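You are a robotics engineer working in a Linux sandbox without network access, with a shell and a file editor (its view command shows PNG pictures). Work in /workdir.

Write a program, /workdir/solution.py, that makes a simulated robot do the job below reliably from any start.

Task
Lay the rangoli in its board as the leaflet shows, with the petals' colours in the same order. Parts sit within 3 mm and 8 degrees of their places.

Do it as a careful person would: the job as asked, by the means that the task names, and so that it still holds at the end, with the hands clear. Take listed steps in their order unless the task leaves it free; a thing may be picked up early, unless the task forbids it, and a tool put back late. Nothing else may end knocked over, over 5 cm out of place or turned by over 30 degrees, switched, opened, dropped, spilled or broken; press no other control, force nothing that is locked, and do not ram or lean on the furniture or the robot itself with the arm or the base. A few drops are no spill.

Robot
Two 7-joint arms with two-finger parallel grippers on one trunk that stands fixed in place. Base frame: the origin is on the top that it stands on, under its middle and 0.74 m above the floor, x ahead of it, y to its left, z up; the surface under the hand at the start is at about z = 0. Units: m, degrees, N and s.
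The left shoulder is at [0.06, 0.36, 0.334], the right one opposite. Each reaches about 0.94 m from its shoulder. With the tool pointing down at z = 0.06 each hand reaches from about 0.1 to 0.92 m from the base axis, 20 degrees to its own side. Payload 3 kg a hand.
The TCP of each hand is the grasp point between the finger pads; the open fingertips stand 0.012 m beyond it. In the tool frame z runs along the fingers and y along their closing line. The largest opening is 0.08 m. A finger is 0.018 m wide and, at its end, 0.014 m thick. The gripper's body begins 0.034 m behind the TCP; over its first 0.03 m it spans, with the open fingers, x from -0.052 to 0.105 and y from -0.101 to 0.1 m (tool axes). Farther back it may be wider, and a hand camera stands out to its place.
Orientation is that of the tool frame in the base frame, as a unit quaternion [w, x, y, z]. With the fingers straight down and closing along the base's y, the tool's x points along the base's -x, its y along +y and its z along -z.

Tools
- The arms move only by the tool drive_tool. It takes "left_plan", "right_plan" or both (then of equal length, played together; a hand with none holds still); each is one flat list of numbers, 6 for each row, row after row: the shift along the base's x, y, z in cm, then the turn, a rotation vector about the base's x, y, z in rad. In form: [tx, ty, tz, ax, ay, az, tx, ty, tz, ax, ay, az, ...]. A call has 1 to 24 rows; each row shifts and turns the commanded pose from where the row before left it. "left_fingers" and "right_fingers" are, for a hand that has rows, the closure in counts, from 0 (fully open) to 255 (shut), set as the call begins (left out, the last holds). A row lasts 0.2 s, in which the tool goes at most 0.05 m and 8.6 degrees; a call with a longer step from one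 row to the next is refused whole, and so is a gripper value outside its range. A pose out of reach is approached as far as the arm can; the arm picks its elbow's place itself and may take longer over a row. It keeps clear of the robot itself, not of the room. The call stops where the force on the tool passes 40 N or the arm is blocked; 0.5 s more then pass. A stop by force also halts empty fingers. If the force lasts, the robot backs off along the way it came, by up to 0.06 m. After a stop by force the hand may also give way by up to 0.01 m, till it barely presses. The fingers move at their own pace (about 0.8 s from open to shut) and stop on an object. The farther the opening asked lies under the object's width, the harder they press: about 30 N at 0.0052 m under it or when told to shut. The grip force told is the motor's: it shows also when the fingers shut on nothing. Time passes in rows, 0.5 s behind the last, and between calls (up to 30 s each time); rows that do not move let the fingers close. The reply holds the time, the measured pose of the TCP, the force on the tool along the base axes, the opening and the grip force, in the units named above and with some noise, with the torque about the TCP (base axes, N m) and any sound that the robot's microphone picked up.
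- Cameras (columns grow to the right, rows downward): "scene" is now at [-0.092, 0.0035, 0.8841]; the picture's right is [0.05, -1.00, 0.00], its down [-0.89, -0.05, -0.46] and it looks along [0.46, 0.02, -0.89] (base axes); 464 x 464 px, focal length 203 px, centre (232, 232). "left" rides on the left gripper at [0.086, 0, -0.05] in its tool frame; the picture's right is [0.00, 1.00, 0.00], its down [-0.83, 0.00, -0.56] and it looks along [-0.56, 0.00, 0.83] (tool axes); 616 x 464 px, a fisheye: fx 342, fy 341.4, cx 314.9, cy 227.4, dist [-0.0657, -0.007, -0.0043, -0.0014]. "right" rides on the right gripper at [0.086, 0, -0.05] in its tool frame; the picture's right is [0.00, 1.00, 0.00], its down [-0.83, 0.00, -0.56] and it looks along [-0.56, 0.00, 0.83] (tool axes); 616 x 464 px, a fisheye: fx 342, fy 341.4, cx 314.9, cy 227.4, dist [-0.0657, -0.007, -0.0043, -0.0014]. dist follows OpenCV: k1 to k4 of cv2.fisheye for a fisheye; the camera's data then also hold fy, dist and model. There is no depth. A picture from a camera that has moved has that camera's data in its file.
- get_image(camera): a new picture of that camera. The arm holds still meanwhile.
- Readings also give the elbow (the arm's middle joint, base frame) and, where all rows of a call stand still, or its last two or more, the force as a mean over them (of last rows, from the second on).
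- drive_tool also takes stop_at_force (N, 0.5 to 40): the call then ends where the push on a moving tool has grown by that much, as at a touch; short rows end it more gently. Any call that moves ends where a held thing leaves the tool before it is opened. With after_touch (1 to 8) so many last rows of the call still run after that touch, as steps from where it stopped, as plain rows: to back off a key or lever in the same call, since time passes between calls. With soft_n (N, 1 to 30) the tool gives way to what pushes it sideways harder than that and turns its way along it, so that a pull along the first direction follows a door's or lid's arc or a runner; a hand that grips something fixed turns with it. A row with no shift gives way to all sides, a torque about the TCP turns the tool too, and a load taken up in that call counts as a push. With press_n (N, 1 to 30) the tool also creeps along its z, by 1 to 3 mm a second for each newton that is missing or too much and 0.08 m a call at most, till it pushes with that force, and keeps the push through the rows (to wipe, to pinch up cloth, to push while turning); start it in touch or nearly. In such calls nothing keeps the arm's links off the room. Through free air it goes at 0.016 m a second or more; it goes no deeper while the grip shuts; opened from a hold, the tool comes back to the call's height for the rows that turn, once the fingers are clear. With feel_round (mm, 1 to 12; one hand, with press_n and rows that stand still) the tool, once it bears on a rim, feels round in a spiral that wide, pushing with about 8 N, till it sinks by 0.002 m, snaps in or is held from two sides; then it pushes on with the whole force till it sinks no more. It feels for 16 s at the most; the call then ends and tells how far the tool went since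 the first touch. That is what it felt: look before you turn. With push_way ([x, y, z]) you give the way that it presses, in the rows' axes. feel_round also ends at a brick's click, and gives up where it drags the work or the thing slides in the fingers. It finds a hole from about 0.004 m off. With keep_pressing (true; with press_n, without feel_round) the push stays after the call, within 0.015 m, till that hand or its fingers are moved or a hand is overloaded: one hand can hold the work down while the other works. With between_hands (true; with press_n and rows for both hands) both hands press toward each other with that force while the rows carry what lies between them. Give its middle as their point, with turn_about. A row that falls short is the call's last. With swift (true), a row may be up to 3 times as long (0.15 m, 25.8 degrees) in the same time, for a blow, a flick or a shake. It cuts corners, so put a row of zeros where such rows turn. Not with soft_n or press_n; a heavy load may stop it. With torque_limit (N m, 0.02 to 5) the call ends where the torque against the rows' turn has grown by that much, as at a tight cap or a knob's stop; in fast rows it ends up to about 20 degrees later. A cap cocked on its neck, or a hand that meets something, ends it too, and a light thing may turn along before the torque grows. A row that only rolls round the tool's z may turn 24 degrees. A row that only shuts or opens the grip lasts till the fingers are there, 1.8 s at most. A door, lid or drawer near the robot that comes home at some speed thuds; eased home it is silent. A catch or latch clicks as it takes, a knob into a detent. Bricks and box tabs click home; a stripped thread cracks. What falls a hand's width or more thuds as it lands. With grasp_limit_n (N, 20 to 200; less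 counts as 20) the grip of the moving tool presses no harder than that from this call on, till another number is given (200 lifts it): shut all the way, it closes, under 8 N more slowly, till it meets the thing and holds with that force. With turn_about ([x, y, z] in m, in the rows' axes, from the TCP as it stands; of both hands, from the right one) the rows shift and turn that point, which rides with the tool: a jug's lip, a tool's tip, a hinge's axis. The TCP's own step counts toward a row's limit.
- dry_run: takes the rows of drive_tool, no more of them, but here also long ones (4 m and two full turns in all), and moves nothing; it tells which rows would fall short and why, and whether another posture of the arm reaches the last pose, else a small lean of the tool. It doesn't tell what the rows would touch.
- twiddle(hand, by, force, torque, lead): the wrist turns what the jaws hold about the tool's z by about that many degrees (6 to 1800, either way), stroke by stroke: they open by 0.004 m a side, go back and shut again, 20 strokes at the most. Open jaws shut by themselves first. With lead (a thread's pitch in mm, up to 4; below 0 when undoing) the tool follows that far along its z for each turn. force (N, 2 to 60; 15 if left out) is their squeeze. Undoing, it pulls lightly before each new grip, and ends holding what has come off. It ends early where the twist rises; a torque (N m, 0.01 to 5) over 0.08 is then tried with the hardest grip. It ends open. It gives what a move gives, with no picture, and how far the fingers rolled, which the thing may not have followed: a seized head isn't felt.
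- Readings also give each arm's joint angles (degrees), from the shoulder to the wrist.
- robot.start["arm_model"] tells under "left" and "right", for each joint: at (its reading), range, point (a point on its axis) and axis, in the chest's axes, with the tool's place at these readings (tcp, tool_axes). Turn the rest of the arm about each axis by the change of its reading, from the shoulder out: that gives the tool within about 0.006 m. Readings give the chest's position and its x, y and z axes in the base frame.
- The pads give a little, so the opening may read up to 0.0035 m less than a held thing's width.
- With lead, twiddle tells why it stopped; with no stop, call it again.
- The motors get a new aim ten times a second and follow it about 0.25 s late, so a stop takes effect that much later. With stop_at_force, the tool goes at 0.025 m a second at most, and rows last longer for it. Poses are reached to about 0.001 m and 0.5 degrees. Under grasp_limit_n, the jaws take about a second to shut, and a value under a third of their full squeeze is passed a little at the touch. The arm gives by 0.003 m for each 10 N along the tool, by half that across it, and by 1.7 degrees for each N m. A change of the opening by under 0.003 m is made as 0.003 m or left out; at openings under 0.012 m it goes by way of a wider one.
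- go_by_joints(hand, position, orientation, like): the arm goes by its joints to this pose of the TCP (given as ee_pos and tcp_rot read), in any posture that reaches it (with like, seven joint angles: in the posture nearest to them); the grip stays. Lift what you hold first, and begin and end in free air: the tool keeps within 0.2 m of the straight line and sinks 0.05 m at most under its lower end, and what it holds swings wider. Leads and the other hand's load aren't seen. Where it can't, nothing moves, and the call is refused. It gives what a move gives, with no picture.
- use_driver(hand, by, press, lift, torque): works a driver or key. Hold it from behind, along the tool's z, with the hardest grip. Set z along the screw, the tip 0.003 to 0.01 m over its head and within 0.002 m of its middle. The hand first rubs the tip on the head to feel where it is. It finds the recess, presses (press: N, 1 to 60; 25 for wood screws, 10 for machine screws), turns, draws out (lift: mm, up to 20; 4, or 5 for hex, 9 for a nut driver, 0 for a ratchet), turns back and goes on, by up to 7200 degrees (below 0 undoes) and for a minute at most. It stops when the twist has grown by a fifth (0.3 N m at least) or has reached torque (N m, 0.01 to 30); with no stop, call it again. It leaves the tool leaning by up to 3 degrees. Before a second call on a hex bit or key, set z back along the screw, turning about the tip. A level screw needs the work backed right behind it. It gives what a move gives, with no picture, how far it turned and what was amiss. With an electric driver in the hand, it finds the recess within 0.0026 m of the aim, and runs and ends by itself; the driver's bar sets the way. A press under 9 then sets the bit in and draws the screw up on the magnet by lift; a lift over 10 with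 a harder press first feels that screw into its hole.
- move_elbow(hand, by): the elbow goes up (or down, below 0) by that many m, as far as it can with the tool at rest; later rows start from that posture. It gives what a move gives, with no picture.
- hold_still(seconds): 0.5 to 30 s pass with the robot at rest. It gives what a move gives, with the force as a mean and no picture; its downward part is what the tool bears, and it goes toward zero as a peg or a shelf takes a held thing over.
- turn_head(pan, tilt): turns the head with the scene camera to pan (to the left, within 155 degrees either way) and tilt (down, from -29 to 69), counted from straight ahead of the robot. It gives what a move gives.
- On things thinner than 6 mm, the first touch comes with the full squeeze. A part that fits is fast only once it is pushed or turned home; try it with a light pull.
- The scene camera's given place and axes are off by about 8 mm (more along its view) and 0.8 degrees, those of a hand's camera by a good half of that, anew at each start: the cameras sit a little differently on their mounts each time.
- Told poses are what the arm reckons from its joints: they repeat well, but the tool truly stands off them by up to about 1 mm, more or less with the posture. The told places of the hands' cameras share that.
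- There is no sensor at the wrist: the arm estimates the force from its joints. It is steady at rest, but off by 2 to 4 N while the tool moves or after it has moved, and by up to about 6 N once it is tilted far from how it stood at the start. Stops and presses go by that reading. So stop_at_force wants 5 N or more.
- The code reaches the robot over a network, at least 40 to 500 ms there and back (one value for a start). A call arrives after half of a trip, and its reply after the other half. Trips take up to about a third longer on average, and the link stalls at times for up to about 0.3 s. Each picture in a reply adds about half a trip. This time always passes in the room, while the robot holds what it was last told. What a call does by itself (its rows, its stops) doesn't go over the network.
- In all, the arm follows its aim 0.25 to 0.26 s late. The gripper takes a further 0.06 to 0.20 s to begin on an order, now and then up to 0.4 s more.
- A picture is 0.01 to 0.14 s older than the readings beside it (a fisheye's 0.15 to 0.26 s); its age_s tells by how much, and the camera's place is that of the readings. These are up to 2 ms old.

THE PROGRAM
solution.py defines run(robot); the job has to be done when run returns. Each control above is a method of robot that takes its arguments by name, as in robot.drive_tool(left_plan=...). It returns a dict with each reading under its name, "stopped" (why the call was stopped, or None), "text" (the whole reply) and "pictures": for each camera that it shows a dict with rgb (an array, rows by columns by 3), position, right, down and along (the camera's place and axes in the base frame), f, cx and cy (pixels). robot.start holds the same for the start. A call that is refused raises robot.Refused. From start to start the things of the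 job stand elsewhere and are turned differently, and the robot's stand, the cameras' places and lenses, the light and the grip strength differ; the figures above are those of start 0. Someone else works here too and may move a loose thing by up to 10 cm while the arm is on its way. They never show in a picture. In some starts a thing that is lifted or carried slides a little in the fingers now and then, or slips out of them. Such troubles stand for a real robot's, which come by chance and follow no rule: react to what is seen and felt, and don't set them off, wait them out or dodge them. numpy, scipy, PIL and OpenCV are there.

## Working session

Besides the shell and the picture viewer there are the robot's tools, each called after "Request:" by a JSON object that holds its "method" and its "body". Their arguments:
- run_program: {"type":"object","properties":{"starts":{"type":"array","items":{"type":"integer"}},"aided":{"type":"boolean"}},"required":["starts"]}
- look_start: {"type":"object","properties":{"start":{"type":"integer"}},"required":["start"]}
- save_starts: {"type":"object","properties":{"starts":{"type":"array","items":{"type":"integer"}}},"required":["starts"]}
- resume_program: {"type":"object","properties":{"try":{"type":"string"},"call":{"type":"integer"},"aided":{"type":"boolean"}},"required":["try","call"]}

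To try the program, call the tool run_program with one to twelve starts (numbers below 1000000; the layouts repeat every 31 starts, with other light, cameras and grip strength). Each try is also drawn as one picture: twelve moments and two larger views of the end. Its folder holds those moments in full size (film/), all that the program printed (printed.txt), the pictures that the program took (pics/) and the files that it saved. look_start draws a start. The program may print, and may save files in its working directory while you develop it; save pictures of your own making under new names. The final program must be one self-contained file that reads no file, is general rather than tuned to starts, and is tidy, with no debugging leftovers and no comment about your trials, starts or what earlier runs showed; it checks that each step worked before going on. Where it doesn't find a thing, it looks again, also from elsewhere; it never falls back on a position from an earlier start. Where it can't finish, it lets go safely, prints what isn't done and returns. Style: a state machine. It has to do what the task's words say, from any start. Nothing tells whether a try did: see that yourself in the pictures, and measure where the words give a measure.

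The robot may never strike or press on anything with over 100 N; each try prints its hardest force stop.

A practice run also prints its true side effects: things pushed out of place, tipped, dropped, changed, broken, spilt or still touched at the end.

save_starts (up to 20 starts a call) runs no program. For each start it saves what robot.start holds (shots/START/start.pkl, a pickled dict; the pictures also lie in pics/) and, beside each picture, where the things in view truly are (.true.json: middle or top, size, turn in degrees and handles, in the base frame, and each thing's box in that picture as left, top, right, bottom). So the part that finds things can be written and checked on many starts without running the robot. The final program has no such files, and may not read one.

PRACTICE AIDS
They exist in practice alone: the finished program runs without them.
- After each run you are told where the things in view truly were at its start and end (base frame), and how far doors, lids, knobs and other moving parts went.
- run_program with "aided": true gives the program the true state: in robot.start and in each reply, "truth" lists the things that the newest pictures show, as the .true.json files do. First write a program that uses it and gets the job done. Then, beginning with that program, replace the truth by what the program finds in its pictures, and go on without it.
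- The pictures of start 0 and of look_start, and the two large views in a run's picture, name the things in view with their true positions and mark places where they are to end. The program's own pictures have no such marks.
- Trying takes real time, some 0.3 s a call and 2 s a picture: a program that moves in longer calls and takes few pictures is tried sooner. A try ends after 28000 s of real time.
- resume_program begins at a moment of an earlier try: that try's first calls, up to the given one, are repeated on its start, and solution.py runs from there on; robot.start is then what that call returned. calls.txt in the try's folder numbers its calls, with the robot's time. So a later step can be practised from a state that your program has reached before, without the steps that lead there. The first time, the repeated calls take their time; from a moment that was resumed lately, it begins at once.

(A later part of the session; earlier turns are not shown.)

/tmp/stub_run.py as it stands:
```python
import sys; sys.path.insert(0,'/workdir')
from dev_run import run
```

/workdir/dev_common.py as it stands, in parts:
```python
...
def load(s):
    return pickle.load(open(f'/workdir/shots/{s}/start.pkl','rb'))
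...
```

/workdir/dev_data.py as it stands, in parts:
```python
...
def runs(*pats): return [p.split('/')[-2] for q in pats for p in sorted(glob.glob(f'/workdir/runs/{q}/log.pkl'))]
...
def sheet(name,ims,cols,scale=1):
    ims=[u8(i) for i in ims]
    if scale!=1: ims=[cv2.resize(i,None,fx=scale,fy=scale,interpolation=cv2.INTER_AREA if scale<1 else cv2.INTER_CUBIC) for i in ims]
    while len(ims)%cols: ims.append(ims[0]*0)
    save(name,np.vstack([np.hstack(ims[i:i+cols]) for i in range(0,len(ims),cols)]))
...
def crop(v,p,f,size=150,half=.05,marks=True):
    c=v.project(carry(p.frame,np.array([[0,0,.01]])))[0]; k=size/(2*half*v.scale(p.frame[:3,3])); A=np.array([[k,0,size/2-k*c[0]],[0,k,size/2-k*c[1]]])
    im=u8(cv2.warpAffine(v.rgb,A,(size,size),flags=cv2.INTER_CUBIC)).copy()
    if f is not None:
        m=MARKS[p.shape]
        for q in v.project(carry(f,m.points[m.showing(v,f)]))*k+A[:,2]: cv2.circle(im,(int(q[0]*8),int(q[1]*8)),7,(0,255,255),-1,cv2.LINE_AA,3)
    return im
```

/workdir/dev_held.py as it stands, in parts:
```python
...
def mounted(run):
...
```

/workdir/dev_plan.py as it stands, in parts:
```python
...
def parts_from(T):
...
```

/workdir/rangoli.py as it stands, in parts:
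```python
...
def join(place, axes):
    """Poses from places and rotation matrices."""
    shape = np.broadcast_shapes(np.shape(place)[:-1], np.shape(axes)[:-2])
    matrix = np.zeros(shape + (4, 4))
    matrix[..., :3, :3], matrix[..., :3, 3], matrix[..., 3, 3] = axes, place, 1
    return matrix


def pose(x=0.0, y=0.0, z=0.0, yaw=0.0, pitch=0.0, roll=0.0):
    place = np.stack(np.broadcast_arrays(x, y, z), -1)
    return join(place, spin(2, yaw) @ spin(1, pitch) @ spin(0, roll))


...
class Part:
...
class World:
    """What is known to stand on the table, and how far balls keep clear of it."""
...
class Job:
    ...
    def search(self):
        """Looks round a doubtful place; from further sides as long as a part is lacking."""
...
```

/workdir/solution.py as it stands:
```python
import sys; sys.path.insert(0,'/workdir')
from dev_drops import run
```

Request:
{"method": "run_program", "body": {"starts": [0,2,3,7,19,20,22,26], "aided": true}}

```text
start 0: the program ran to its end; ended at 650 s after 349 calls; force stops 0; side effects: none; picture: runs/018_start0/film.png
truly, at the start (base frame, m): rangoli board middle [0.365, -0.065, 0.012], turned -95.0 degrees; small yellow petal middle [0.438, -0.357, 0.01], turned -117.0 degrees; small green petal middle [0.156, -0.155, 0.01], turned -101.0 degrees; small yellow petal middle [0.432, -0.264, 0.01], turned 160.0 degrees; small green petal middle [0.337, -0.263, 0.01], turned 175.0 degrees; small yellow petal middle [0.617, -0.347, 0.01], turned -23.0 degrees; small green petal middle [0.36, -0.323, 0.01], turned 167.0 degrees; large pink petal middle [0.198, 0.229, 0.01], turned -11.0 degrees; large orange petal middle [0.602, 0.323, 0.01], turned -125.0 degrees; large blue petal middle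 [0.337, 0.205, 0.01], turned -101.0 degrees; large pink petal middle [0.29, 0.356, 0.01], turned 23.0 degrees; large orange petal middle [0.487, 0.345, 0.01], turned -119.0 degrees; large blue petal middle [0.465, 0.236, 0.01], turned -86.0 degrees; lamp dish middle [0.344, -0.405, 0.01], turned -164.0 degrees; tea light middle [0.511, -0.306, 0.017], turned -152.0 degrees; leaflet middle [0.659, 0.032, 0.133], turned -89.0 degrees
truly, at the end (base frame, m): rangoli board middle [0.365, -0.065, 0.012], turned -95.0 degrees; small yellow petal middle [0.32, -0.232, 0.011], turned 50.0 degrees; small green petal middle [0.41, -0.166, 0.028], turned -64.0 degrees; small yellow petal middle [0.407, -0.022, 0.033], turned 55.0 degrees; small green petal middle [0.407, -0.105, 0.033], turned -148.0 degrees; small yellow petal middle [0.343, -0.147, 0.031], turned -74.0 degrees; small green petal middle [0.186, 0.087, 0.01], turned 68.0 degrees; large pink petal middle [0.205, -0.101, 0.017], turned -89.0 degrees; large orange petal middle [0.463, -0.199, 0.016], turned 38.0 degrees; large blue petal middle [0.489, -0.028, 0.027], turned -33.0 degrees; large pink petal middle [0.342, 0.031, 0.033], turned 112.0 degrees; large orange petal middle [0.324, -0.05, 0.033], turned 149.0 degrees; large blue petal middle [0.329, -0.116, 0.053], turned -127.0 degrees; lamp dish middle [0.308, -0.105, 0.033], turned 18.0 degrees; tea light middle [0.373, -0.064, 0.034], turned -100.0 degrees; leaflet middle [0.659, 0.032, 0.133], turned -89.0 degrees

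start 2: the program ran to its end; ended at 425 s after 272 calls; force stops 0; side effects: none; picture: runs/018_start2/film.png
truly, at the start (base frame, m): rangoli board middle [0.364, -0.071, 0.012], turned -85.0 degrees; small yellow petal middle [0.589, -0.382, 0.01], turned -85.0 degrees; small green petal middle [0.337, -0.342, 0.01], turned 163.0 degrees; small yellow petal middle [0.42, -0.282, 0.01], turned 7.0 degrees; small green petal middle [0.335, -0.402, 0.01], turned 163.0 degrees; small yellow petal middle [0.245, -0.422, 0.01], turned 100.0 degrees; small green petal middle [0.5, -0.341, 0.01], turned 3.0 degrees; large pink petal middle [0.368, 0.259, 0.01], turned -156.0 degrees; large orange petal middle [0.143, 0.193, 0.01], turned -40.0 degrees; large blue petal middle [0.468, 0.182, 0.01], turned -167.0 degrees; large pink petal middle [0.446, 0.42, 0.01], turned 120.0 degrees; large orange petal middle [0.476, 0.285, 0.01], turned 59.0 degrees; large blue petal middle [0.256, 0.321, 0.01], turned 161.0 degrees; lamp dish middle [0.327, -0.481, 0.01], turned -155.0 degrees; tea light middle [0.501, -0.441, 0.017], turned 18.0 degrees; leaflet middle [0.676, -0.107, 0.133], turned -90.0 degrees
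truly, at the end (base frame, m): rangoli board middle [0.364, -0.071, 0.012], turned -85.0 degrees; small yellow petal middle [0.315, -0.083, 0.033], turned -26.0 degrees; small green petal middle [0.481, -0.058, 0.029], turned 2.0 degrees; small yellow petal middle [0.37, -0.13, 0.027], turned -85.0 degrees; small green petal middle [0.335, -0.402, 0.01], turned 163.0 degrees; small yellow petal middle [0.245, -0.422, 0.01], turned 100.0 degrees; small green petal middle [0.421, -0.167, 0.03], turned -31.0 degrees; large pink petal middle [0.493, -0.135, 0.027], turned -30.0 degrees; large orange petal middle [0.259, -0.08, 0.027], turned -175.0 degrees; large blue petal middle [0.437, -0.074, 0.033], turned 65.0 degrees; large pink petal middle [0.255, -0.003, 0.027], turned 108.0 degrees; large orange petal middle [0.405, -0.113, 0.038], turned -15.0 degrees; large blue petal middle [0.339, -0.151, 0.033], turned -27.0 degrees; lamp dish middle [0.365, -0.07, 0.027], turned -81.0 degrees; tea light middle [0.364, -0.07, 0.048], turned 76.0 degrees; leaflet middle [0.676, -0.107, 0.133], turned -90.0 degrees

start 3: the program ran to its end; ended at 418 s after 255 calls; force stops 0; side effects: none; picture: runs/018_start3/film.png
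truly, at the start (base frame, m): rangoli board middle [0.362, -0.149, 0.012], turned 90.0 degrees; small yellow petal middle [0.218, -0.356, 0.01], turned 153.0 degrees; small green petal middle [0.318, -0.593, 0.01], turned -11.0 degrees; small yellow petal middle [0.323, -0.419, 0.01], turned 167.0 degrees; small green petal middle [0.434, -0.551, 0.01], turned 127.0 degrees; small yellow petal middle [0.407, -0.457, 0.01], turned -100.0 degrees; small green petal middle [0.245, -0.488, 0.01], turned 175.0 degrees; large pink petal middle [0.528, 0.174, 0.01], turned -125.0 degrees; large orange petal middle [0.143, 0.146, 0.01], turned -80.0 degrees; large blue petal middle [0.244, 0.338, 0.01], turned -21.0 degrees; large pink petal middle [0.501, 0.076, 0.01], turned 127.0 degrees; large orange petal middle [0.396, 0.323, 0.01], turned 30.0 degrees; large blue petal middle [0.289, 0.062, 0.01], turned 33.0 degrees; lamp dish middle [0.472, -0.387, 0.01], turned 98.0 degrees; tea light middle [0.497, -0.514, 0.017], turned -164.0 degrees; leaflet middle [0.642, -0.193, 0.133], turned -90.0 degrees
truly, at the end (base frame, m): rangoli board middle [0.362, -0.149, 0.012], turned 90.0 degrees; small yellow petal middle [0.221, -0.32, 0.011], turned -42.0 degrees; small green petal middle [0.423, -0.317, 0.01], turned -4.0 degrees; small yellow petal middle [0.312, -0.119, 0.027], turned 148.0 degrees; small green petal middle [0.414, -0.179, 0.027], turned -30.0 degrees; small yellow petal middle [0.414, -0.12, 0.027], turned 30.0 degrees; large pink petal middle [0.309, -0.174, 0.033], turned -38.0 degrees; large orange petal middle [0.203, 0.147, 0.01], turned -88.0 degrees; large blue petal middle [0.309, -0.241, 0.027], turned -120.0 degrees; large pink petal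 middle [0.463, -0.237, 0.027], turned -67.0 degrees; large orange petal middle [0.308, -0.132, 0.045], turned 165.0 degrees; large blue petal middle [0.415, -0.059, 0.027], turned 60.0 degrees; lamp dish middle [0.363, -0.15, 0.027], turned 141.0 degrees; leaflet middle [0.642, -0.193, 0.133], turned -90.0 degrees

start 7: the program ran to its end; ended at 467 s after 293 calls; force stops 0; side effects: none; picture: runs/018_start7/film.png
truly, at the start (base frame, m): rangoli board middle [0.403, -0.16, 0.012], turned -89.0 degrees; small green petal middle [0.466, -0.443, 0.01], turned -150.0 degrees; small yellow petal middle [0.275, -0.588, 0.01], turned -7.0 degrees; small green petal middle [0.399, -0.449, 0.01], turned -147.0 degrees; small yellow petal middle [0.233, -0.369, 0.01], turned 22.0 degrees; small green petal middle [0.636, -0.43, 0.01], turned 31.0 degrees; large pink petal middle [0.293, 0.167, 0.01], turned -179.0 degrees; large orange petal middle [0.405, 0.066, 0.01], turned -159.0 degrees; large blue petal middle [0.071, 0.116, 0.01], turned -169.0 degrees; large pink petal middle [0.11, 0.04, 0.01], turned 0.0 degrees; large orange petal middle [0.404, 0.162, 0.01], turned 179.0 degrees; large blue petal middle [0.225, 0.333, 0.01], turned -136.0 degrees; lamp dish middle [0.287, -0.48, 0.01], turned 142.0 degrees; tea light middle [0.412, -0.38, 0.017], turned 46.0 degrees; leaflet middle [0.685, -0.139, 0.133], turned -90.0 degrees; notebook middle [0.66, -0.69, 0.007], turned -107.0 degrees
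truly, at the end (base frame, m): rangoli board middle [0.403, -0.16, 0.012], turned -89.0 degrees; small yellow petal middle [0.149, -0.514, 0.01], turned -130.0 degrees; small green petal middle [0.454, -0.189, 0.027], turned -29.0 degrees; small yellow petal middle [0.349, -0.247, 0.028], turned -97.0 degrees; small green petal middle [0.416, -0.152, 0.046], turned 26.0 degrees; small yellow petal middle [0.351, -0.131, 0.027], turned 150.0 degrees; small green petal middle [0.403, -0.101, 0.027], turned 91.0 degrees; large pink petal middle [0.329, -0.083, 0.032], turned 79.0 degrees; large orange petal middle [0.513, -0.174, 0.033], turned 3.0 degrees; large blue petal middle [0.388, -0.018, 0.027], turned 59.0 degrees; large pink petal middle [0.11, 0.04, 0.01], turned 0.0 degrees; large orange petal middle [0.356, -0.165, 0.041], turned 178.0 degrees; large blue petal middle [0.392, -0.279, 0.027], turned -100.0 degrees; lamp dish middle [0.403, -0.16, 0.027], turned 66.0 degrees; tea light middle [0.475, -0.129, 0.04], turned 80.0 degrees; leaflet middle [0.685, -0.139, 0.133], turned -90.0 degrees

start 19: the program ran to its end; ended at 486 s after 327 calls; force stops 0; side effects: none; picture: runs/018_start19/film.png
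truly, at the start (base frame, m): rangoli board middle [0.38, -0.011, 0.012], turned -87.0 degrees; small yellow petal middle [0.319, -0.209, 0.01], turned -111.0 degrees; small green petal middle [0.251, -0.45, 0.01], turned -92.0 degrees; small yellow petal middle [0.301, -0.272, 0.01], turned -57.0 degrees; small green petal middle [0.48, -0.337, 0.01], turned 94.0 degrees; small yellow petal middle [0.31, -0.338, 0.01], turned 141.0 degrees; small green petal middle [0.348, -0.431, 0.01], turned -116.0 degrees; large pink petal middle [0.34, 0.332, 0.01], turned 58.0 degrees; large orange petal middle [0.151, -0.06, 0.01], turned -116.0 degrees; large blue petal middle [0.398, 0.207, 0.01], turned 117.0 degrees; large pink petal middle [0.249, 0.235, 0.01], turned 71.0 degrees; large orange petal middle [0.568, 0.279, 0.01], turned 77.0 degrees; large blue petal middle [0.108, 0.126, 0.01], turned 97.0 degrees; lamp dish middle [0.425, -0.31, 0.01], turned 89.0 degrees; tea light middle [0.44, -0.445, 0.017], turned 100.0 degrees; leaflet middle [0.672, -0.012, 0.133], turned -93.0 degrees
truly, at the end (base frame, m): rangoli board middle [0.38, -0.011, 0.012], turned -87.0 degrees; small yellow petal middle [0.343, -0.035, 0.033], turned -101.0 degrees; small green petal middle [0.251, -0.45, 0.01], turned -92.0 degrees; small yellow petal middle [0.387, -0.015, 0.044], turned 2.0 degrees; small green petal middle [0.32, -0.022, 0.03], turned -128.0 degrees; small yellow petal middle [0.325, 0.075, 0.028], turned -153.0 degrees; small green petal middle [0.432, -0.038, 0.027], turned -25.0 degrees; large pink petal middle [0.463, -0.06, 0.034], turned -5.0 degrees; large orange petal middle [0.151, -0.06, 0.01], turned -116.0 degrees; large blue petal middle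 [0.463, -0.017, 0.035], turned 6.0 degrees; large pink petal middle [0.399, 0.037, 0.037], turned 115.0 degrees; large orange petal middle [0.491, 0.078, 0.027], turned 16.0 degrees; large blue petal middle [0.357, -0.097, 0.033], turned 171.0 degrees; lamp dish middle [0.381, -0.011, 0.027], turned 109.0 degrees; tea light middle [0.435, -0.097, 0.034], turned 121.0 degrees; leaflet middle [0.672, -0.012, 0.133], turned -93.0 degrees

start 20: the program ran to its end; ended at 499 s after 264 calls; force stops 0; side effects: none; picture: runs/018_start20/film.png
truly, at the start (base frame, m): rangoli board middle [0.365, -0.05, 0.012], turned -90.0 degrees; small yellow petal middle [0.481, -0.32, 0.01], turned -130.0 degrees; small green petal middle [0.089, -0.191, 0.01], turned -88.0 degrees; small yellow petal middle [0.434, -0.446, 0.01], turned 51.0 degrees; small green petal middle [0.33, -0.284, 0.01], turned 27.0 degrees; small yellow petal middle [0.182, -0.242, 0.01], turned -139.0 degrees; small green petal middle [0.154, -0.165, 0.01], turned -168.0 degrees; large pink petal middle [0.159, 0.245, 0.01], turned -70.0 degrees; large orange petal middle [0.254, 0.174, 0.01], turned 101.0 degrees; large blue petal middle [0.505, 0.407, 0.01], turned 87.0 degrees; large pink petal middle [0.562, 0.271, 0.01], turned 22.0 degrees; large orange petal middle [0.34, 0.201, 0.01], turned 83.0 degrees; large blue petal middle [0.37, 0.352, 0.01], turned 58.0 degrees; lamp dish middle [0.377, -0.372, 0.01], turned 14.0 degrees; tea light middle [0.545, -0.325, 0.017], turned -170.0 degrees; leaflet middle [0.657, -0.039, 0.133], turned -90.0 degrees
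truly, at the end (base frame, m): rangoli board middle [0.365, -0.05, 0.012], turned -90.0 degrees; small yellow petal middle [0.366, -0.109, 0.027], turned -90.0 degrees; small green petal middle [0.36, 0.045, 0.029], turned 74.0 degrees; small yellow petal middle [0.417, -0.02, 0.027], turned 30.0 degrees; small green petal middle [0.416, -0.08, 0.027], turned -29.0 degrees; small yellow petal middle [0.314, -0.02, 0.027], turned 150.0 degrees; small green petal middle [0.314, -0.08, 0.027], turned -150.0 degrees; large pink petal middle [0.159, 0.245, 0.01], turned -70.0 degrees; large orange petal middle [0.421, -0.048, 0.039], turned -18.0 degrees; large blue petal middle [0.448, 0.026, 0.03], turned 56.0 degrees; large pink petal middle [0.562, 0.271, 0.01], turned 22.0 degrees; large orange petal middle [0.241, -0.011, 0.027], turned -138.0 degrees; large blue petal middle [0.257, -0.118, 0.027], turned -90.0 degrees; lamp dish middle [0.364, -0.05, 0.027], turned 37.0 degrees; tea light middle [0.283, -0.048, 0.029], turned -61.0 degrees; leaflet middle [0.657, -0.039, 0.133], turned -90.0 degrees

start 22: the program ran to its end; ended at 436 s after 254 calls; force stops 0; side effects: none; picture: runs/018_start22/film.png
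truly, at the start (base frame, m): rangoli board middle [0.385, 0.194, 0.012], turned -82.0 degrees; small yellow petal middle [0.146, -0.163, 0.01], turned 74.0 degrees; small green petal middle [0.157, 0.122, 0.01], turned 162.0 degrees; small yellow petal middle [0.293, -0.247, 0.01], turned -110.0 degrees; small green petal middle [0.498, -0.221, 0.01], turned 123.0 degrees; small yellow petal middle [0.348, -0.036, 0.01], turned -85.0 degrees; small green petal middle [0.193, -0.052, 0.01], turned 105.0 degrees; large pink petal middle [0.37, 0.457, 0.01], turned 22.0 degrees; large orange petal middle [0.463, 0.639, 0.01], turned -86.0 degrees; large blue petal middle [0.368, 0.582, 0.01], turned 121.0 degrees; large pink petal middle [0.269, 0.442, 0.01], turned -9.0 degrees; large blue petal middle [0.525, 0.492, 0.01], turned -176.0 degrees; lamp dish middle [0.498, -0.091, 0.01], turned -176.0 degrees; tea light middle [0.422, -0.12, 0.017], turned -160.0 degrees; leaflet middle [0.677, 0.176, 0.133], turned -88.0 degrees; enamel mug middle [0.68, 0.67, 0.04], turned -78.0 degrees
truly, at the end (base frame, m): rangoli board middle [0.385, 0.194, 0.012], turned -82.0 degrees; small yellow petal middle [0.411, 0.331, 0.027], turned 38.0 degrees; small green petal middle [0.339, 0.159, 0.027], turned -144.0 degrees; small yellow petal middle [0.329, 0.216, 0.027], turned 157.0 degrees; small green petal middle [0.378, 0.252, 0.027], turned 98.0 degrees; small yellow petal middle [0.49, 0.13, 0.028], turned -88.0 degrees; small green petal middle [0.48, 0.307, 0.029], turned 99.0 degrees; large pink petal middle [0.355, 0.253, 0.04], turned 80.0 degrees; large orange petal middle [0.48, 0.224, 0.033], turned -13.0 degrees; large blue petal middle [0.322, 0.389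, 0.01], turned 34.0 degrees; large pink petal middle [0.269, 0.442, 0.01], turned -9.0 degrees; large orange petal middle [0.079, 0.495, 0.01], turned 112.0 degrees; large blue petal middle [0.329, 0.137, 0.036], turned -164.0 degrees; lamp dish middle [0.384, 0.195, 0.027], turned -151.0 degrees; tea light middle [0.384, 0.194, 0.048], turned -141.0 degrees; leaflet middle [0.677, 0.176, 0.133], turned -88.0 degrees

start 26: the program ran to its end; ended at 591 s after 296 calls; force stops 0; side effects: none; picture: runs/018_start26/film.png
truly, at the start (base frame, m): rangoli board middle [0.375, -0.134, 0.012], turned -91.0 degrees; small yellow petal middle [0.43, -0.449, 0.01], turned -157.0 degrees; small green petal middle [0.318, -0.424, 0.01], turned 155.0 degrees; small yellow petal middle [0.506, -0.38, 0.01], turned 166.0 degrees; small yellow petal middle [0.611, -0.377, 0.01], turned -40.0 degrees; small green petal middle [0.312, -0.51, 0.01], turned 58.0 degrees; large pink petal middle [0.26, 0.382, 0.01], turned -158.0 degrees; large orange petal middle [0.418, 0.183, 0.01], turned 120.0 degrees; large blue petal middle [0.332, 0.092, 0.01], turned -10.0 degrees; large pink petal middle [0.165, 0.142, 0.01], turned 46.0 degrees; large orange petal middle [0.416, 0.289, 0.01], turned 20.0 degrees; large blue petal middle [0.267, 0.211, 0.01], turned 102.0 degrees; lamp dish middle [0.389, -0.371, 0.01], turned 81.0 degrees; tea light middle [0.478, -0.529, 0.017], turned -129.0 degrees; leaflet middle [0.652, -0.075, 0.133], turned -88.0 degrees; notebook middle [0.66, -0.69, 0.007], turned -107.0 degrees
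truly, at the end (base frame, m): rangoli board middle [0.375, -0.134, 0.012], turned -91.0 degrees; small yellow petal middle [0.325, -0.103, 0.027], turned 149.0 degrees; small green petal middle [0.41, 0.083, 0.01], turned -171.0 degrees; small yellow petal middle [0.38, -0.083, 0.032], turned 17.0 degrees; small green petal middle [0.119, -0.48, 0.01], turned 54.0 degrees; small yellow petal middle [0.395, -0.277, 0.027], turned -66.0 degrees; small green petal middle [0.425, -0.144, 0.033], turned -91.0 degrees; large pink petal middle [0.415, -0.25, 0.032], turned -60.0 degrees; large orange petal middle [0.48, -0.137, 0.027], turned -1.0 degrees; large blue petal middle [0.359, 0.004, 0.027], turned 32.0 degrees; large pink petal middle [0.213, 0.005, 0.01], turned 72.0 degrees; large orange petal middle [0.268, -0.189, 0.027], turned -150.0 degrees; large blue petal middle [0.301, -0.335, 0.01], turned -173.0 degrees; lamp dish middle [0.375, -0.135, 0.027], turned 87.0 degrees; tea light middle [0.375, -0.135, 0.048], turned -66.0 degrees; leaflet middle [0.652, -0.075, 0.133], turned -88.0 degrees
```

```bash
cd /workdir; cp /tmp/stub_run.py solution.py; grep -h DROP runs/018_start*/out.txt | python -c "
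import sys,re,collections
D=collections.defaultdict(list)
for l in sys.stdin:
    m=re.search(r'DROP \d+ \w+ (.*) at .*\], (\d+), .*moved ([\d.]+)',l)
    if m: D[m[1]].append((int(m[2]),float(m[3])))
    else: print(l.strip())
for k,v in D.items(): print(k,sorted(t for t,_ in v),'moved',sorted(m for _,m in v)[-4:])
"; grep -h -A3 Traceback runs/018_start*/out.txt | head
```

```text
lamp dish [0] moved [0.02]
small petal [0, 0, 0, 0, 0, 0, 0, 0, 20, 21, 22, 73, 79, 79, 90, 90, 90, 90, 90, 90, 96, 98, 129, 129, 153, 161] moved [0.081, 0.099, 0.105, 0.156]
large petal [0, 0, 0, 0, 0, 0, 0, 0, 0, 0, 0, 0, 0, 0, 0, 0, 13, 16, 17, 19, 25, 26, 27, 42, 57, 133, 134, 145, 162, 166, 180, 180, 180, 180, 180, 180, 180, 180] moved [0.091, 0.129, 0.137, 0.14]
tea light [0, 0, 92] moved [0.022, 0.027, 0.116]
```

```bash
cd /workdir; cat > dev_tum.py <<'E'
"""dataset of dropped parts: /tmp/tum_RUN.pkl holds (views, truth of the dropped part, all truths, board)"""
from dev_held import *
import re
SH={s.name:s for s in LAYING_ORDER}
def collect(run):
    w,V=mounted(run); out=[]; lines=[l for l in open(f'runs/{run}/out.txt') if l.startswith('DROP')]
    ns=[int(l.split()[1]) for l in lines]+[10**6]
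    for l,n,m in zip(lines,ns,ns[1:]):
        vs=[v for v in V if n<=v.i<m and v.tag=='dropview']
        if len(vs)<3: continue
        c=np.array(eval(re.search(r'\((\[.*?\])',l)[1])); words=l.split(); colour,sn=words[2],' '.join(words[3:5])
        T=vs[-1].truth; t=min(T,key=lambda t:np.linalg.norm(t['centre']-c))
        for v in vs: v.raw=None; v.paints={}; v.rgb=v.rgb.astype(np.float16); v.truth=None
        out.append((vs,sn,colour,t,T))
    pickle.dump((w.board,w.leaflet,out),open(f'/tmp/tum_{run}.pkl','wb'))
def tumbles(*pats):
    for run in runs(*pats):
        f=f'/tmp/tum_{run}.pkl'
        if not os.path.exists(f): collect(run)
        b,lf,out=pickle.load(open(f,'rb'))
        for vs,sn,colour,t,T in out:
            for v in vs: v.rgb=v.rgb.astype(np.float32)
            w=World(); w.board,w.leaflet,w.unknown_below=b,lf,0
            w.parts=parts_from([x for x in T if x is not t and x.get('tilt',0)<3])
            yield vs,SH[sn],colour,t,w
if __name__=='__main__':
    ims=[]
    for k,(vs,sh,colour,t,w) in enumerate(tumbles('018*')):
        if k%5==0 and len(ims)<36:
            for v in vs[1:4]: ims.append(crop(v,Part(sh,colour,pose(*t['centre'])@pose(z=-.01)),None,150,.05))
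            print(k,len(vs),t['name'],t['tilt'],end='; ')
    sheet('t.png',ims,9)
E
OMP_NUM_THREADS=1 python dev_tum.py
```

```text
0 4 small yellow petal 21; 5 4 large orange petal 180; 10 4 small yellow petal 79; 15 4 large pink petal 133; 20 4 large orange petal 162; 25 4 large blue petal 13; 30 4 small yellow petal 0; 35 4 small green petal 20; 40 4 large orange petal 16; 45 4 large orange petal 17; 
```

View /workdir/pics/t.png

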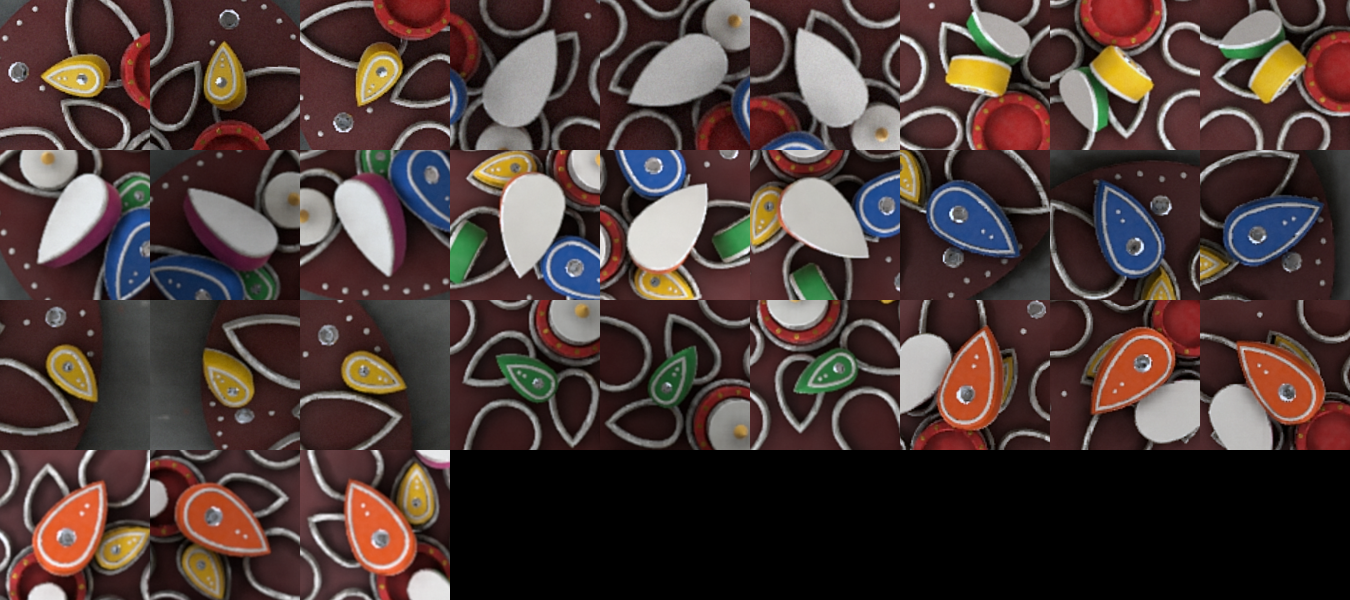

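```bash
cd /workdir; wc -l src/*.py; cat src/a_geometry.py src/b_robot.py src/c_things.py
```

```text
  106 src/a_geometry.py
  130 src/b_robot.py
  145 src/c_things.py
   82 src/d_view.py
  338 src/e_planner.py
  182 src/f_board.py
  291 src/g_parts.py
   98 src/h_arms.py
  472 src/i_job.py
 1844 total
"""Lay a rangoli in its board as the leaflet shows.

The job is a state machine (class Job). It finds the board, calibrates the hand
cameras on the board's dots, reads the leaflet, maps the loose parts and then
lays them in the leaflet's order: dish, tea light, small petals, large petals.
Lengths are in metres, angles in degrees, poses are 4 x 4 matrices in the base frame.
"""
import time
from dataclasses import dataclass
from functools import cache

import cv2
import numpy as np
from scipy.optimize import least_squares
from scipy.sparse.csgraph import dijkstra
from scipy.spatial.transform import Rotation


# ---------------------------------------------------------------- geometry

def spin(axis, degrees):
    """Rotation matrices about a coordinate axis."""
    angle = np.radians(np.asarray(degrees, float))
    i, j = (axis + 1) % 3, (axis + 2) % 3
    matrix = np.zeros(angle.shape + (3, 3))
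    matrix[..., axis, axis] = 1
    matrix[..., i, i] = matrix[..., j, j] = np.cos(angle)
    matrix[..., j, i] = np.sin(angle)
    matrix[..., i, j] = -np.sin(angle)
    return matrix


def join(place, axes):
    """Poses from places and rotation matrices."""
    shape = np.broadcast_shapes(np.shape(place)[:-1], np.shape(axes)[:-2])
    matrix = np.zeros(shape + (4, 4))
    matrix[..., :3, :3], matrix[..., :3, 3], matrix[..., 3, 3] = axes, place, 1
    return matrix


def pose(x=0.0, y=0.0, z=0.0, yaw=0.0, pitch=0.0, roll=0.0):
    place = np.stack(np.broadcast_arrays(x, y, z), -1)
    return join(place, spin(2, yaw) @ spin(1, pitch) @ spin(0, roll))


def carry(frame, points):
    """Points given in a frame (or in many frames), in the frame's parent."""
    return points @ np.swapaxes(frame[..., :3, :3], -1, -2) + frame[..., None, :3, 3]


def yaw_of(frame):
    return np.degrees(np.arctan2(frame[1, 0], frame[0, 0]))


def lean_of(frame):
    return np.degrees(np.arccos(np.clip(frame[2, 2], -1, 1)))


def wrap(degrees, period=360.0):
    return (degrees + period / 2) % period - period / 2


def apart(first, second):
    """Distance of two poses as seen from above."""
    return float(np.linalg.norm(first[:2, 3] - second[:2, 3]))


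def raised(frame, by):
    return pose(z=by) @ frame


def levelled(frame, z=0.0):
    return pose(frame[0, 3], frame[1, 3], z, yaw_of(frame))


def grid(*axes):
    return np.stack(np.meshgrid(*axes, indexing="ij"), -1).reshape(-1, len(axes))


def circle(radius, z, count):
    angle = np.arange(count) * 2 * np.pi / count
    return np.stack([radius * np.cos(angle), radius * np.sin(angle), np.full(count, z)], -1)


def teardrop(half_length, swell, z, count, power=1.0, shift=0.0):
    """A petal's contour, anticlockwise from its tip, which points along x."""
    t = (np.arange(count) + 0.5) * 2 * np.pi / count
    return np.stack([shift + half_length * np.cos(t), swell * np.sin(t) * np.sin(t / 2) ** power,
                     np.full(count, z)], -1)


def to_posts(points, posts):
    """Distance of points from the nearest upright cylinder (rows of x, y, radius, top)."""
    if not len(posts):
        return np.full(points.shape[:-1], np.inf)
    posts = np.asarray(posts)
    side = np.hypot(points[..., 0, None] - posts[:, 0], points[..., 1, None] - posts[:, 1]) - posts[:, 2]
    above = points[..., 2, None] - posts[:, 3]
    return np.where((side > 0) & (above > 0), np.hypot(side, above), np.maximum(side, above)).min(-1)


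def to_box(points, low, high):
    out = np.maximum(low - points, points - high)
    return np.linalg.norm(np.maximum(out, 0), axis=-1) + np.minimum(out.max(-1), 0)


# ---------------------------------------------------------------- the robot's build

HANDS = ("left", "right")
OTHER = {"left": "right", "right": "left"}
MIRROR = {"left": -1, "right": 1}
SHOULDER = {"left": np.array([0.06, 0.36, 0.334]), "right": np.array([0.06, -0.36, 0.334])}
UPPER_ARM, ELBOW_OFFSET, FOREARM, WRIST_OFFSET, TOOL_LENGTH = 0.316, 0.0825, 0.384, 0.088, 0.207
JOINT_LOW = np.array([-135, -92, -120, 25, -157, -24, -202.0])
JOINT_HIGH = np.array([135, 92, 120, 167.5, 157, 172, 112.0])
FULL_OPENING, FINGERTIP, FINGER_HALF_WIDTH = 0.08, 0.0124, 0.009
DOWNWARD = np.diag([-1.0, 1.0, -1.0, 1.0])          # tool axes with the camera on the -x side
CAMERA_ON_TOOL = np.array([0.086, 0.0, -0.05])
SIGHT_LINE = spin(1, -25.0)[:, 2]                   # through the middle of what the fingers leave of its picture
KEEP_OUT = (0.065, 0.353, 0.092)                    # x, y and radius round a column that the controller forbids


def beads(link, first, last, radius, count):
    return [(link, *centre, radius) for centre in np.linspace(first, last, count)]


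# The body as balls: link number, centre in that link's axes, radius.
LINK_BALLS = np.array(
    beads(0, (0, 0, -0.19), (0, 0, -0.07), 0.058, 4) + beads(0, (0, -0.03, 0), (0, -0.072, 0), 0.058, 2)
    + beads(1, (0, 0.03, 0), (0, 0.072, 0), 0.058, 2) + beads(1, (0, 0, 0.08), (0, 0, 0.2), 0.058, 4)
    + beads(2, (-0.0825, 0, -0.08), (0, 0.03, 0), 0.056, 3) + [(2, 0, 0.058, 0, 0.053)]
    + beads(3, (0, -0.02, 0), (0, -0.058, 0), 0.053, 2) + beads(3, (-0.06, -0.01, 0.05), (-0.0825, 0, 0.11), 0.056, 2)
    + beads(4, (0, 0, -0.23), (0, 0.02, -0.19), 0.055, 2) + beads(4, (0, 0.065, -0.15), (0, 0.085, -0.06), 0.035, 3)
    + beads(4, (0, 0.03, 0), (0, 0.08, 0), 0.05, 2)
    + [(5, 0, -0.005, 0, 0.048)] + beads(5, (-0.088, 0, -0.04), (-0.088, 0, 0.04), 0.047, 3))
PALM_BALLS = np.array(
    [(6, 0, 0, -0.135, 0.046), (6, 0.06, 0, -0.084, 0.012), (6, 0.093, 0, -0.067, 0.024)]
    + beads(6, (0, -0.07, -0.125), (0, 0.07, -0.125), 0.028, 2)
    + beads(6, (0, -0.078, -0.082), (0, 0.078, -0.082), 0.029, 5)
    + beads(6, (0, -0.083, -0.054), (0, 0.083, -0.054), 0.022, 9)
    + beads(6, (-0.036, 0, -0.058), (-0.036, 0, -0.075), 0.02, 2))
BODY_BALLS = np.vstack([LINK_BALLS, PALM_BALLS])
BALL_LINK, BALL_RADIUS = BODY_BALLS[:, 0].astype(int), BODY_BALLS[:, 4]
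FOLDING_PAIRS = np.nonzero(BALL_LINK[None] - np.maximum(BALL_LINK, 1)[:, None] >= 3)
FINGER_BALLS = np.array([(x, y, z, 0.004) for x in (-0.006, 0.006) for y in (0.004, 0.011) for z in (0.0084, -0.001)]
                        + [(0, 0.012, -0.014, 0.01), (0, 0.015, -0.027, 0.012)])


def hand_balls(opening):
    """Palm, camera and fingers in the tool frame: rows of centre and radius."""
    finger = FINGER_BALLS + [0, opening / 2, 0, 0]
    return np.vstack([PALM_BALLS[:, 1:], finger, finger * [1, -1, 1, 1]])


def link_frames(hand, joints):
    """Poses of the seven links; the last is the tool's."""
    joints = np.asarray(joints, float)
    axes = [spin(2, MIRROR[hand] * joints[..., 0])]
    for i in range(1, 7):
        axes.append(axes[-1] @ (spin(1, joints[..., i]) if i % 2 else spin(2, MIRROR[hand] * joints[..., i])))
    shoulder = np.broadcast_to(SHOULDER[hand], joints.shape[:-1] + (3,))
    elbow = shoulder + axes[2] @ [ELBOW_OFFSET, 0, UPPER_ARM]
    wrist = elbow + axes[3] @ [-ELBOW_OFFSET, 0, FOREARM]
    tool = wrist + axes[5] @ [-WRIST_OFFSET, 0, TOOL_LENGTH]
    return join(np.stack([shoulder, shoulder, elbow, elbow, wrist, wrist, tool], -2), np.stack(axes, -3))


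def tool_pose(hand, joints):
    return link_frames(hand, joints)[..., 6, :, :]


def body_centres(hand, joints):
    frames = link_frames(hand, joints)[..., BALL_LINK, :3, :]
    local = BODY_BALLS[:, 1:4] * [1, MIRROR[hand], 1]
    return np.einsum("...nij,nj->...ni", frames[..., :3], local) + frames[..., 3]


def postures(hand, tool):
    """Joint angles that reach a tool pose: closed form, for a sweep of the last joint."""
    side, last = MIRROR[hand], np.arange(JOINT_LOW[6], JOINT_HIGH[6], 1.5)
    x6, y6, z6 = np.moveaxis(tool[:3, :3] @ spin(2, -side * last), -1, 0)
    wrist = tool[:3, 3] - TOOL_LENGTH * z6 + WRIST_OFFSET * x6 - SHOULDER[hand]
    upper, fore = np.hypot(UPPER_ARM, ELBOW_OFFSET), np.hypot(FOREARM, ELBOW_OFFSET)
    found = []
    with np.errstate(invalid="ignore", divide="ignore"):
        q4 = (np.arccos(((wrist ** 2).sum(1) - upper ** 2 - fore ** 2) / (2 * upper * fore))
              + np.arctan2(ELBOW_OFFSET, UPPER_ARM) + np.arctan2(ELBOW_OFFSET, FOREARM))
        along = ELBOW_OFFSET * np.sin(q4) + FOREARM + UPPER_ARM * np.cos(q4)
        across = ELBOW_OFFSET * (np.cos(q4) - 1) - UPPER_ARM * np.sin(q4)
        a, b = (wrist * z6).sum(1), -(wrist * x6).sum(1)
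        for branch in (-1, 1):
            q6 = np.arctan2(b, a) + branch * np.arccos(along / np.hypot(a, b))
            z4 = np.cos(q6)[:, None] * z6 - np.sin(q6)[:, None] * x6
            x4 = (wrist - along[:, None] * z4) / across[:, None]
            y4 = np.cross(z4, x4)
            q5 = np.arctan2(-(y6 * x4).sum(1), (y6 * y4).sum(1))
            z3 = np.cos(q4)[:, None] * z4 - np.sin(q4)[:, None] * x4
            x3 = np.cross(y4, z3)
            for flip in (1, -1):
                found.append(np.degrees(np.stack([
                    side * np.arctan2(flip * z3[:, 1], flip * z3[:, 0]), flip * np.arccos(z3[:, 2]),
                    side * np.arctan2(flip * y4[:, 2], -flip * x3[:, 2]), q4, side * q5,
                    (q6 + np.pi / 2) % (2 * np.pi) - np.pi / 2, np.radians(last)], -1)))
        found = np.vstack(found)
        return found[((found >= JOINT_LOW) & (found <= JOINT_HIGH)).all(1)]


def awkwardness(joints):
    """0 for an upright elbow and a plain wrist; it grows with twist and near the joints' stops."""
    room = np.minimum(joints - JOINT_LOW, JOINT_HIGH - joints)
    return ((np.clip(1 - room / 14, 0, None) ** 2).sum(-1) * 1.5
            + np.abs(joints[..., 4]) / 60 + np.abs(joints[..., 2]) / 90)


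def joint_distance(first, second):
    return np.linalg.norm((first - second) * [1.5, 1.5, 1, 1.2, 0.8, 0.8, 0.5], axis=-1) / 150


def column_gap(tool, balls):
    """How far a hand stays outside of what is forbidden round the arms' columns."""
    centres = carry(tool, balls[:, :3])
    x, y, radius = KEEP_OUT
    return (np.hypot(centres[..., 0] - x, np.abs(centres[..., 1]) - y) - radius - balls[:, 3]).min(-1)


def to_trunk(points):
    """Distance from the arms' feet and the head's pole."""
    mirrored = np.concatenate([points[..., :1], np.abs(points[..., 1:2]), points[..., 2:]], -1)
    pole_x = -0.01 - 0.14 * np.clip(points[..., 2] - 0.1, 0, None)
    return np.min([to_posts(mirrored, [(0.06, 0.36, 0.072, 0.06), (0.06, 0.36, 0.06, 0.14), (0, 0, 0.05, 0.07)]),
                   to_box(mirrored, (-0.095, 0.265, 0), (0.06, 0.455, 0.03)),
                   to_box(mirrored, (-0.095, 0.295, 0), (0.05, 0.425, 0.11)),
                   to_box(points, (-0.06, -0.03, 0.07), (0.065, 0.03, 0.115)),
                   np.hypot(points[..., 0] - pole_x, points[..., 1]) - 0.03], 0)


# ---------------------------------------------------------------- the things

BOARD_RADIUS, BOARD_TOP, RIM_TOP = 0.152, 0.017, 0.023
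BOARD_DOTS = np.array([(radius * np.cos(angle), radius * np.sin(angle), 0.0187)
                       for sector in np.radians(np.arange(0, 360, 60))
                       for radius, angle in [(0.102, sector), (0.140, sector)]
                       + [(0.144, sector + 0.1 * step) for step in (-3, -2, -1, 1, 2, 3)]])
DISH_FLOOR, DISH_DOTS = 0.014, circle(0.02315, 0.0211, 12)
LEAFLET_WIDTH, LEAFLET_DEPTH, LEAFLET_HEIGHT, LEAFLET_SLANT = 0.42, 0.193, 0.265, 28.0
MUG_RADIUS, MUG_WITH_HANDLE, MUG_HEIGHT = 0.043, 0.075, 0.081
WORKPLACE_HALF_WIDTH, CLUTTER_HEIGHT = 0.8, 0.22        # farther aside of the board, other people's things may stand
PAGE = pose(pitch=LEAFLET_SLANT - 90)       # in the leaflet's frame; x runs up the page, y to its left


@dataclass(frozen=True, eq=False)
class Shape:
    """A kind of part. Its frame lies in the middle of its underside, x towards a petal's tip."""
    name: str
    length: float
    width: float
    height: float
    waist: float        # where along x it is widest
    bare: float         # so much of its foot has to stand out of the fingers to go into its place
    posts: tuple        # upright cylinders that make it up: x, radius, top
    ring: float = 0.0   # distance of its pockets from the board's middle

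    @property
    def round(self):
        return not self.ring

    def outline(self):
        if self.round:
            return circle(self.width / 2, 0, 72)
        return teardrop(self.length / 2, 0.635 * self.width, 0, 72, 0.88)


LARGE = Shape("large petal", 0.067, 0.038, 0.020, -0.011, 0.0075,
              ((-0.014, 0.0195, 0.022), (0.004, 0.0165, 0.022), (0.024, 0.009, 0.022)), 0.1055)
SMALL = Shape("small petal", 0.042, 0.024, 0.020, -0.007, 0.0075,
              ((-0.009, 0.0123, 0.022), (0.003, 0.0103, 0.022), (0.015, 0.006, 0.022)), 0.0595)
DISH = Shape("lamp dish", 0.052, 0.052, 0.020, 0.0, 0.0075, ((0.0, 0.026, 0.022),))
LIGHT = Shape("tea light", 0.036, 0.036, 0.017, 0.0, 0.0092, ((0.0, 0.0185, 0.018), (0.0, 0.006, 0.035)))
LAYING_ORDER = (DISH, LIGHT, SMALL, LARGE)


@dataclass(eq=False)
class Part:
    shape: Shape
    colour: str
    frame: np.ndarray
    seen_from: float = 1.0      # distance of the camera that placed it
    sureness: float = 1.0       # share of its marks that were found

    def __str__(self):
        return f"{self.colour} {self.shape.name}"

    def posts(self):
        x, radius, top = np.array(self.shape.posts).T
        centres = carry(self.frame, np.stack([x, 0 * x, top], -1))
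        return np.column_stack([centres[:, :2], radius, centres[:, 2]])

    def balls(self):
        """Its lower half as balls in its own frame."""
        return np.array([(x, 0, radius, radius) for x, radius, _ in self.shape.posts])


@dataclass(eq=False)
class Slot:
    shape: Shape
    colour: str
    on_board: np.ndarray

    def __str__(self):
        where = "in the middle" if self.shape.round else f"at {yaw_of(self.on_board):.0f} degrees"
        return f"{self.colour} {self.shape.name} {where}"

    def takes(self, part):
        return (part.shape, part.colour) == (self.shape, self.colour)

    def holds(self, part, board):
        """Whether the part lies in this slot, and all the way down."""
        off = np.linalg.inv(board @ self.on_board) @ part.frame
        x, y, z = (off @ pose(z=0.01))[:3, 3] - [0, 0, 0.01]
        return (self.takes(part) and np.hypot(x, y) < 0.0026 and z < 0.002 and lean_of(off) < 4.5
                and (self.shape.round or abs(yaw_of(off)) < 7))


class World:
    """What is known to stand on the table, and how far balls keep clear of it."""

    def __init__(self):
        self.board = None
        self.leaflet = None         # middle of its front foot; x runs to its back
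        self.parts = []
        self.mug = None
        self.unknown_below = LEAFLET_HEIGHT + 0.02

    def foot_height(self, place, shape):
        """How high a part's underside lies if it stands at this place."""
        from_middle = np.linalg.norm(place[:2] - self.board[:2, 3])
        if from_middle > BOARD_RADIUS:
            return 0.0
        return BOARD_TOP + DISH_FLOOR * (shape is LIGHT and from_middle < DISH.width / 2)

    def to_leaflet(self, points):
        x, y, z = np.moveaxis((points - self.leaflet[:3, 3]) @ self.leaflet[:3, :3], -1, 0)
        face = np.max([x * PAGE[0, 2] + z * PAGE[2, 2], x - LEAFLET_DEPTH, z - LEAFLET_HEIGHT], 0)
        edge = np.abs(y) - LEAFLET_WIDTH / 2
        return np.where((face > 0) & (edge > 0), np.hypot(face, edge), np.maximum(face, edge))

    def to_tall(self, points):
        distance = to_posts(points, [] if self.mug is None else [(*self.mug[:2], MUG_WITH_HANDLE, MUG_HEIGHT)])
        if self.board is not None:
            aside = np.abs(points[..., 1] - self.board[1, 3])
            distance = np.minimum(distance, np.maximum(WORKPLACE_HALF_WIDTH - aside, points[..., 2] - CLUTTER_HEIGHT))
        return distance if self.leaflet is None else np.minimum(distance, self.to_leaflet(points))

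    def to_low(self, points, without=()):
        posts = [post for part in self.parts if part not in without for post in part.posts()]
        if self.board is not None:
            posts.append((*self.board[:2, 3], BOARD_RADIUS, RIM_TOP))
        return np.minimum(to_posts(points, posts), points[..., 2] - self.unknown_below)

    def hand_gap(self, tool, balls, without=()):
        """Clearance of the hand at tool poses; below 0 it is too near to something."""
        centres, radius = carry(tool, balls[:, :3]), balls[:, 3]
        trunk = np.minimum(np.hypot(centres[..., 0], centres[..., 1]) - 0.038, to_trunk(centres) - 0.004)
        margin = np.where(radius > 0.015, 0.003, 0.001)
        gap = np.min([self.to_low(centres, without) - margin, self.to_tall(centres) - 0.008, trunk], 0)
        return np.minimum((gap - radius).min(-1), column_gap(tool, balls))

    def arm_gap(self, hand, joints, other_joints):
        """Clearance of an arm's links from the things, the trunk, each other and the other arm."""
        centres = body_centres(hand, joints)
        first, second = FOLDING_PAIRS
        folded = (np.linalg.norm(centres[..., first, :] - centres[..., second, :], axis=-1)
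                  - BALL_RADIUS[first] - BALL_RADIUS[second]).min(-1)
        outer, radius = centres[..., BALL_LINK >= 2, :], BALL_RADIUS[BALL_LINK >= 2]
        other = body_centres(OTHER[hand], other_joints)
        to_other = (np.linalg.norm(outer[..., None, :] - other, axis=-1) - BALL_RADIUS).min(-1) - 0.03
        things = np.minimum(self.to_tall(outer) - 0.02, outer[..., 2] - self.unknown_below - 0.07)
        things = np.where(BALL_LINK[BALL_LINK >= 2] < 6, things, np.inf)
        return np.minimum(folded - 0.025, (np.min([things, to_other, to_trunk(outer)], 0) - radius).min(-1))
```

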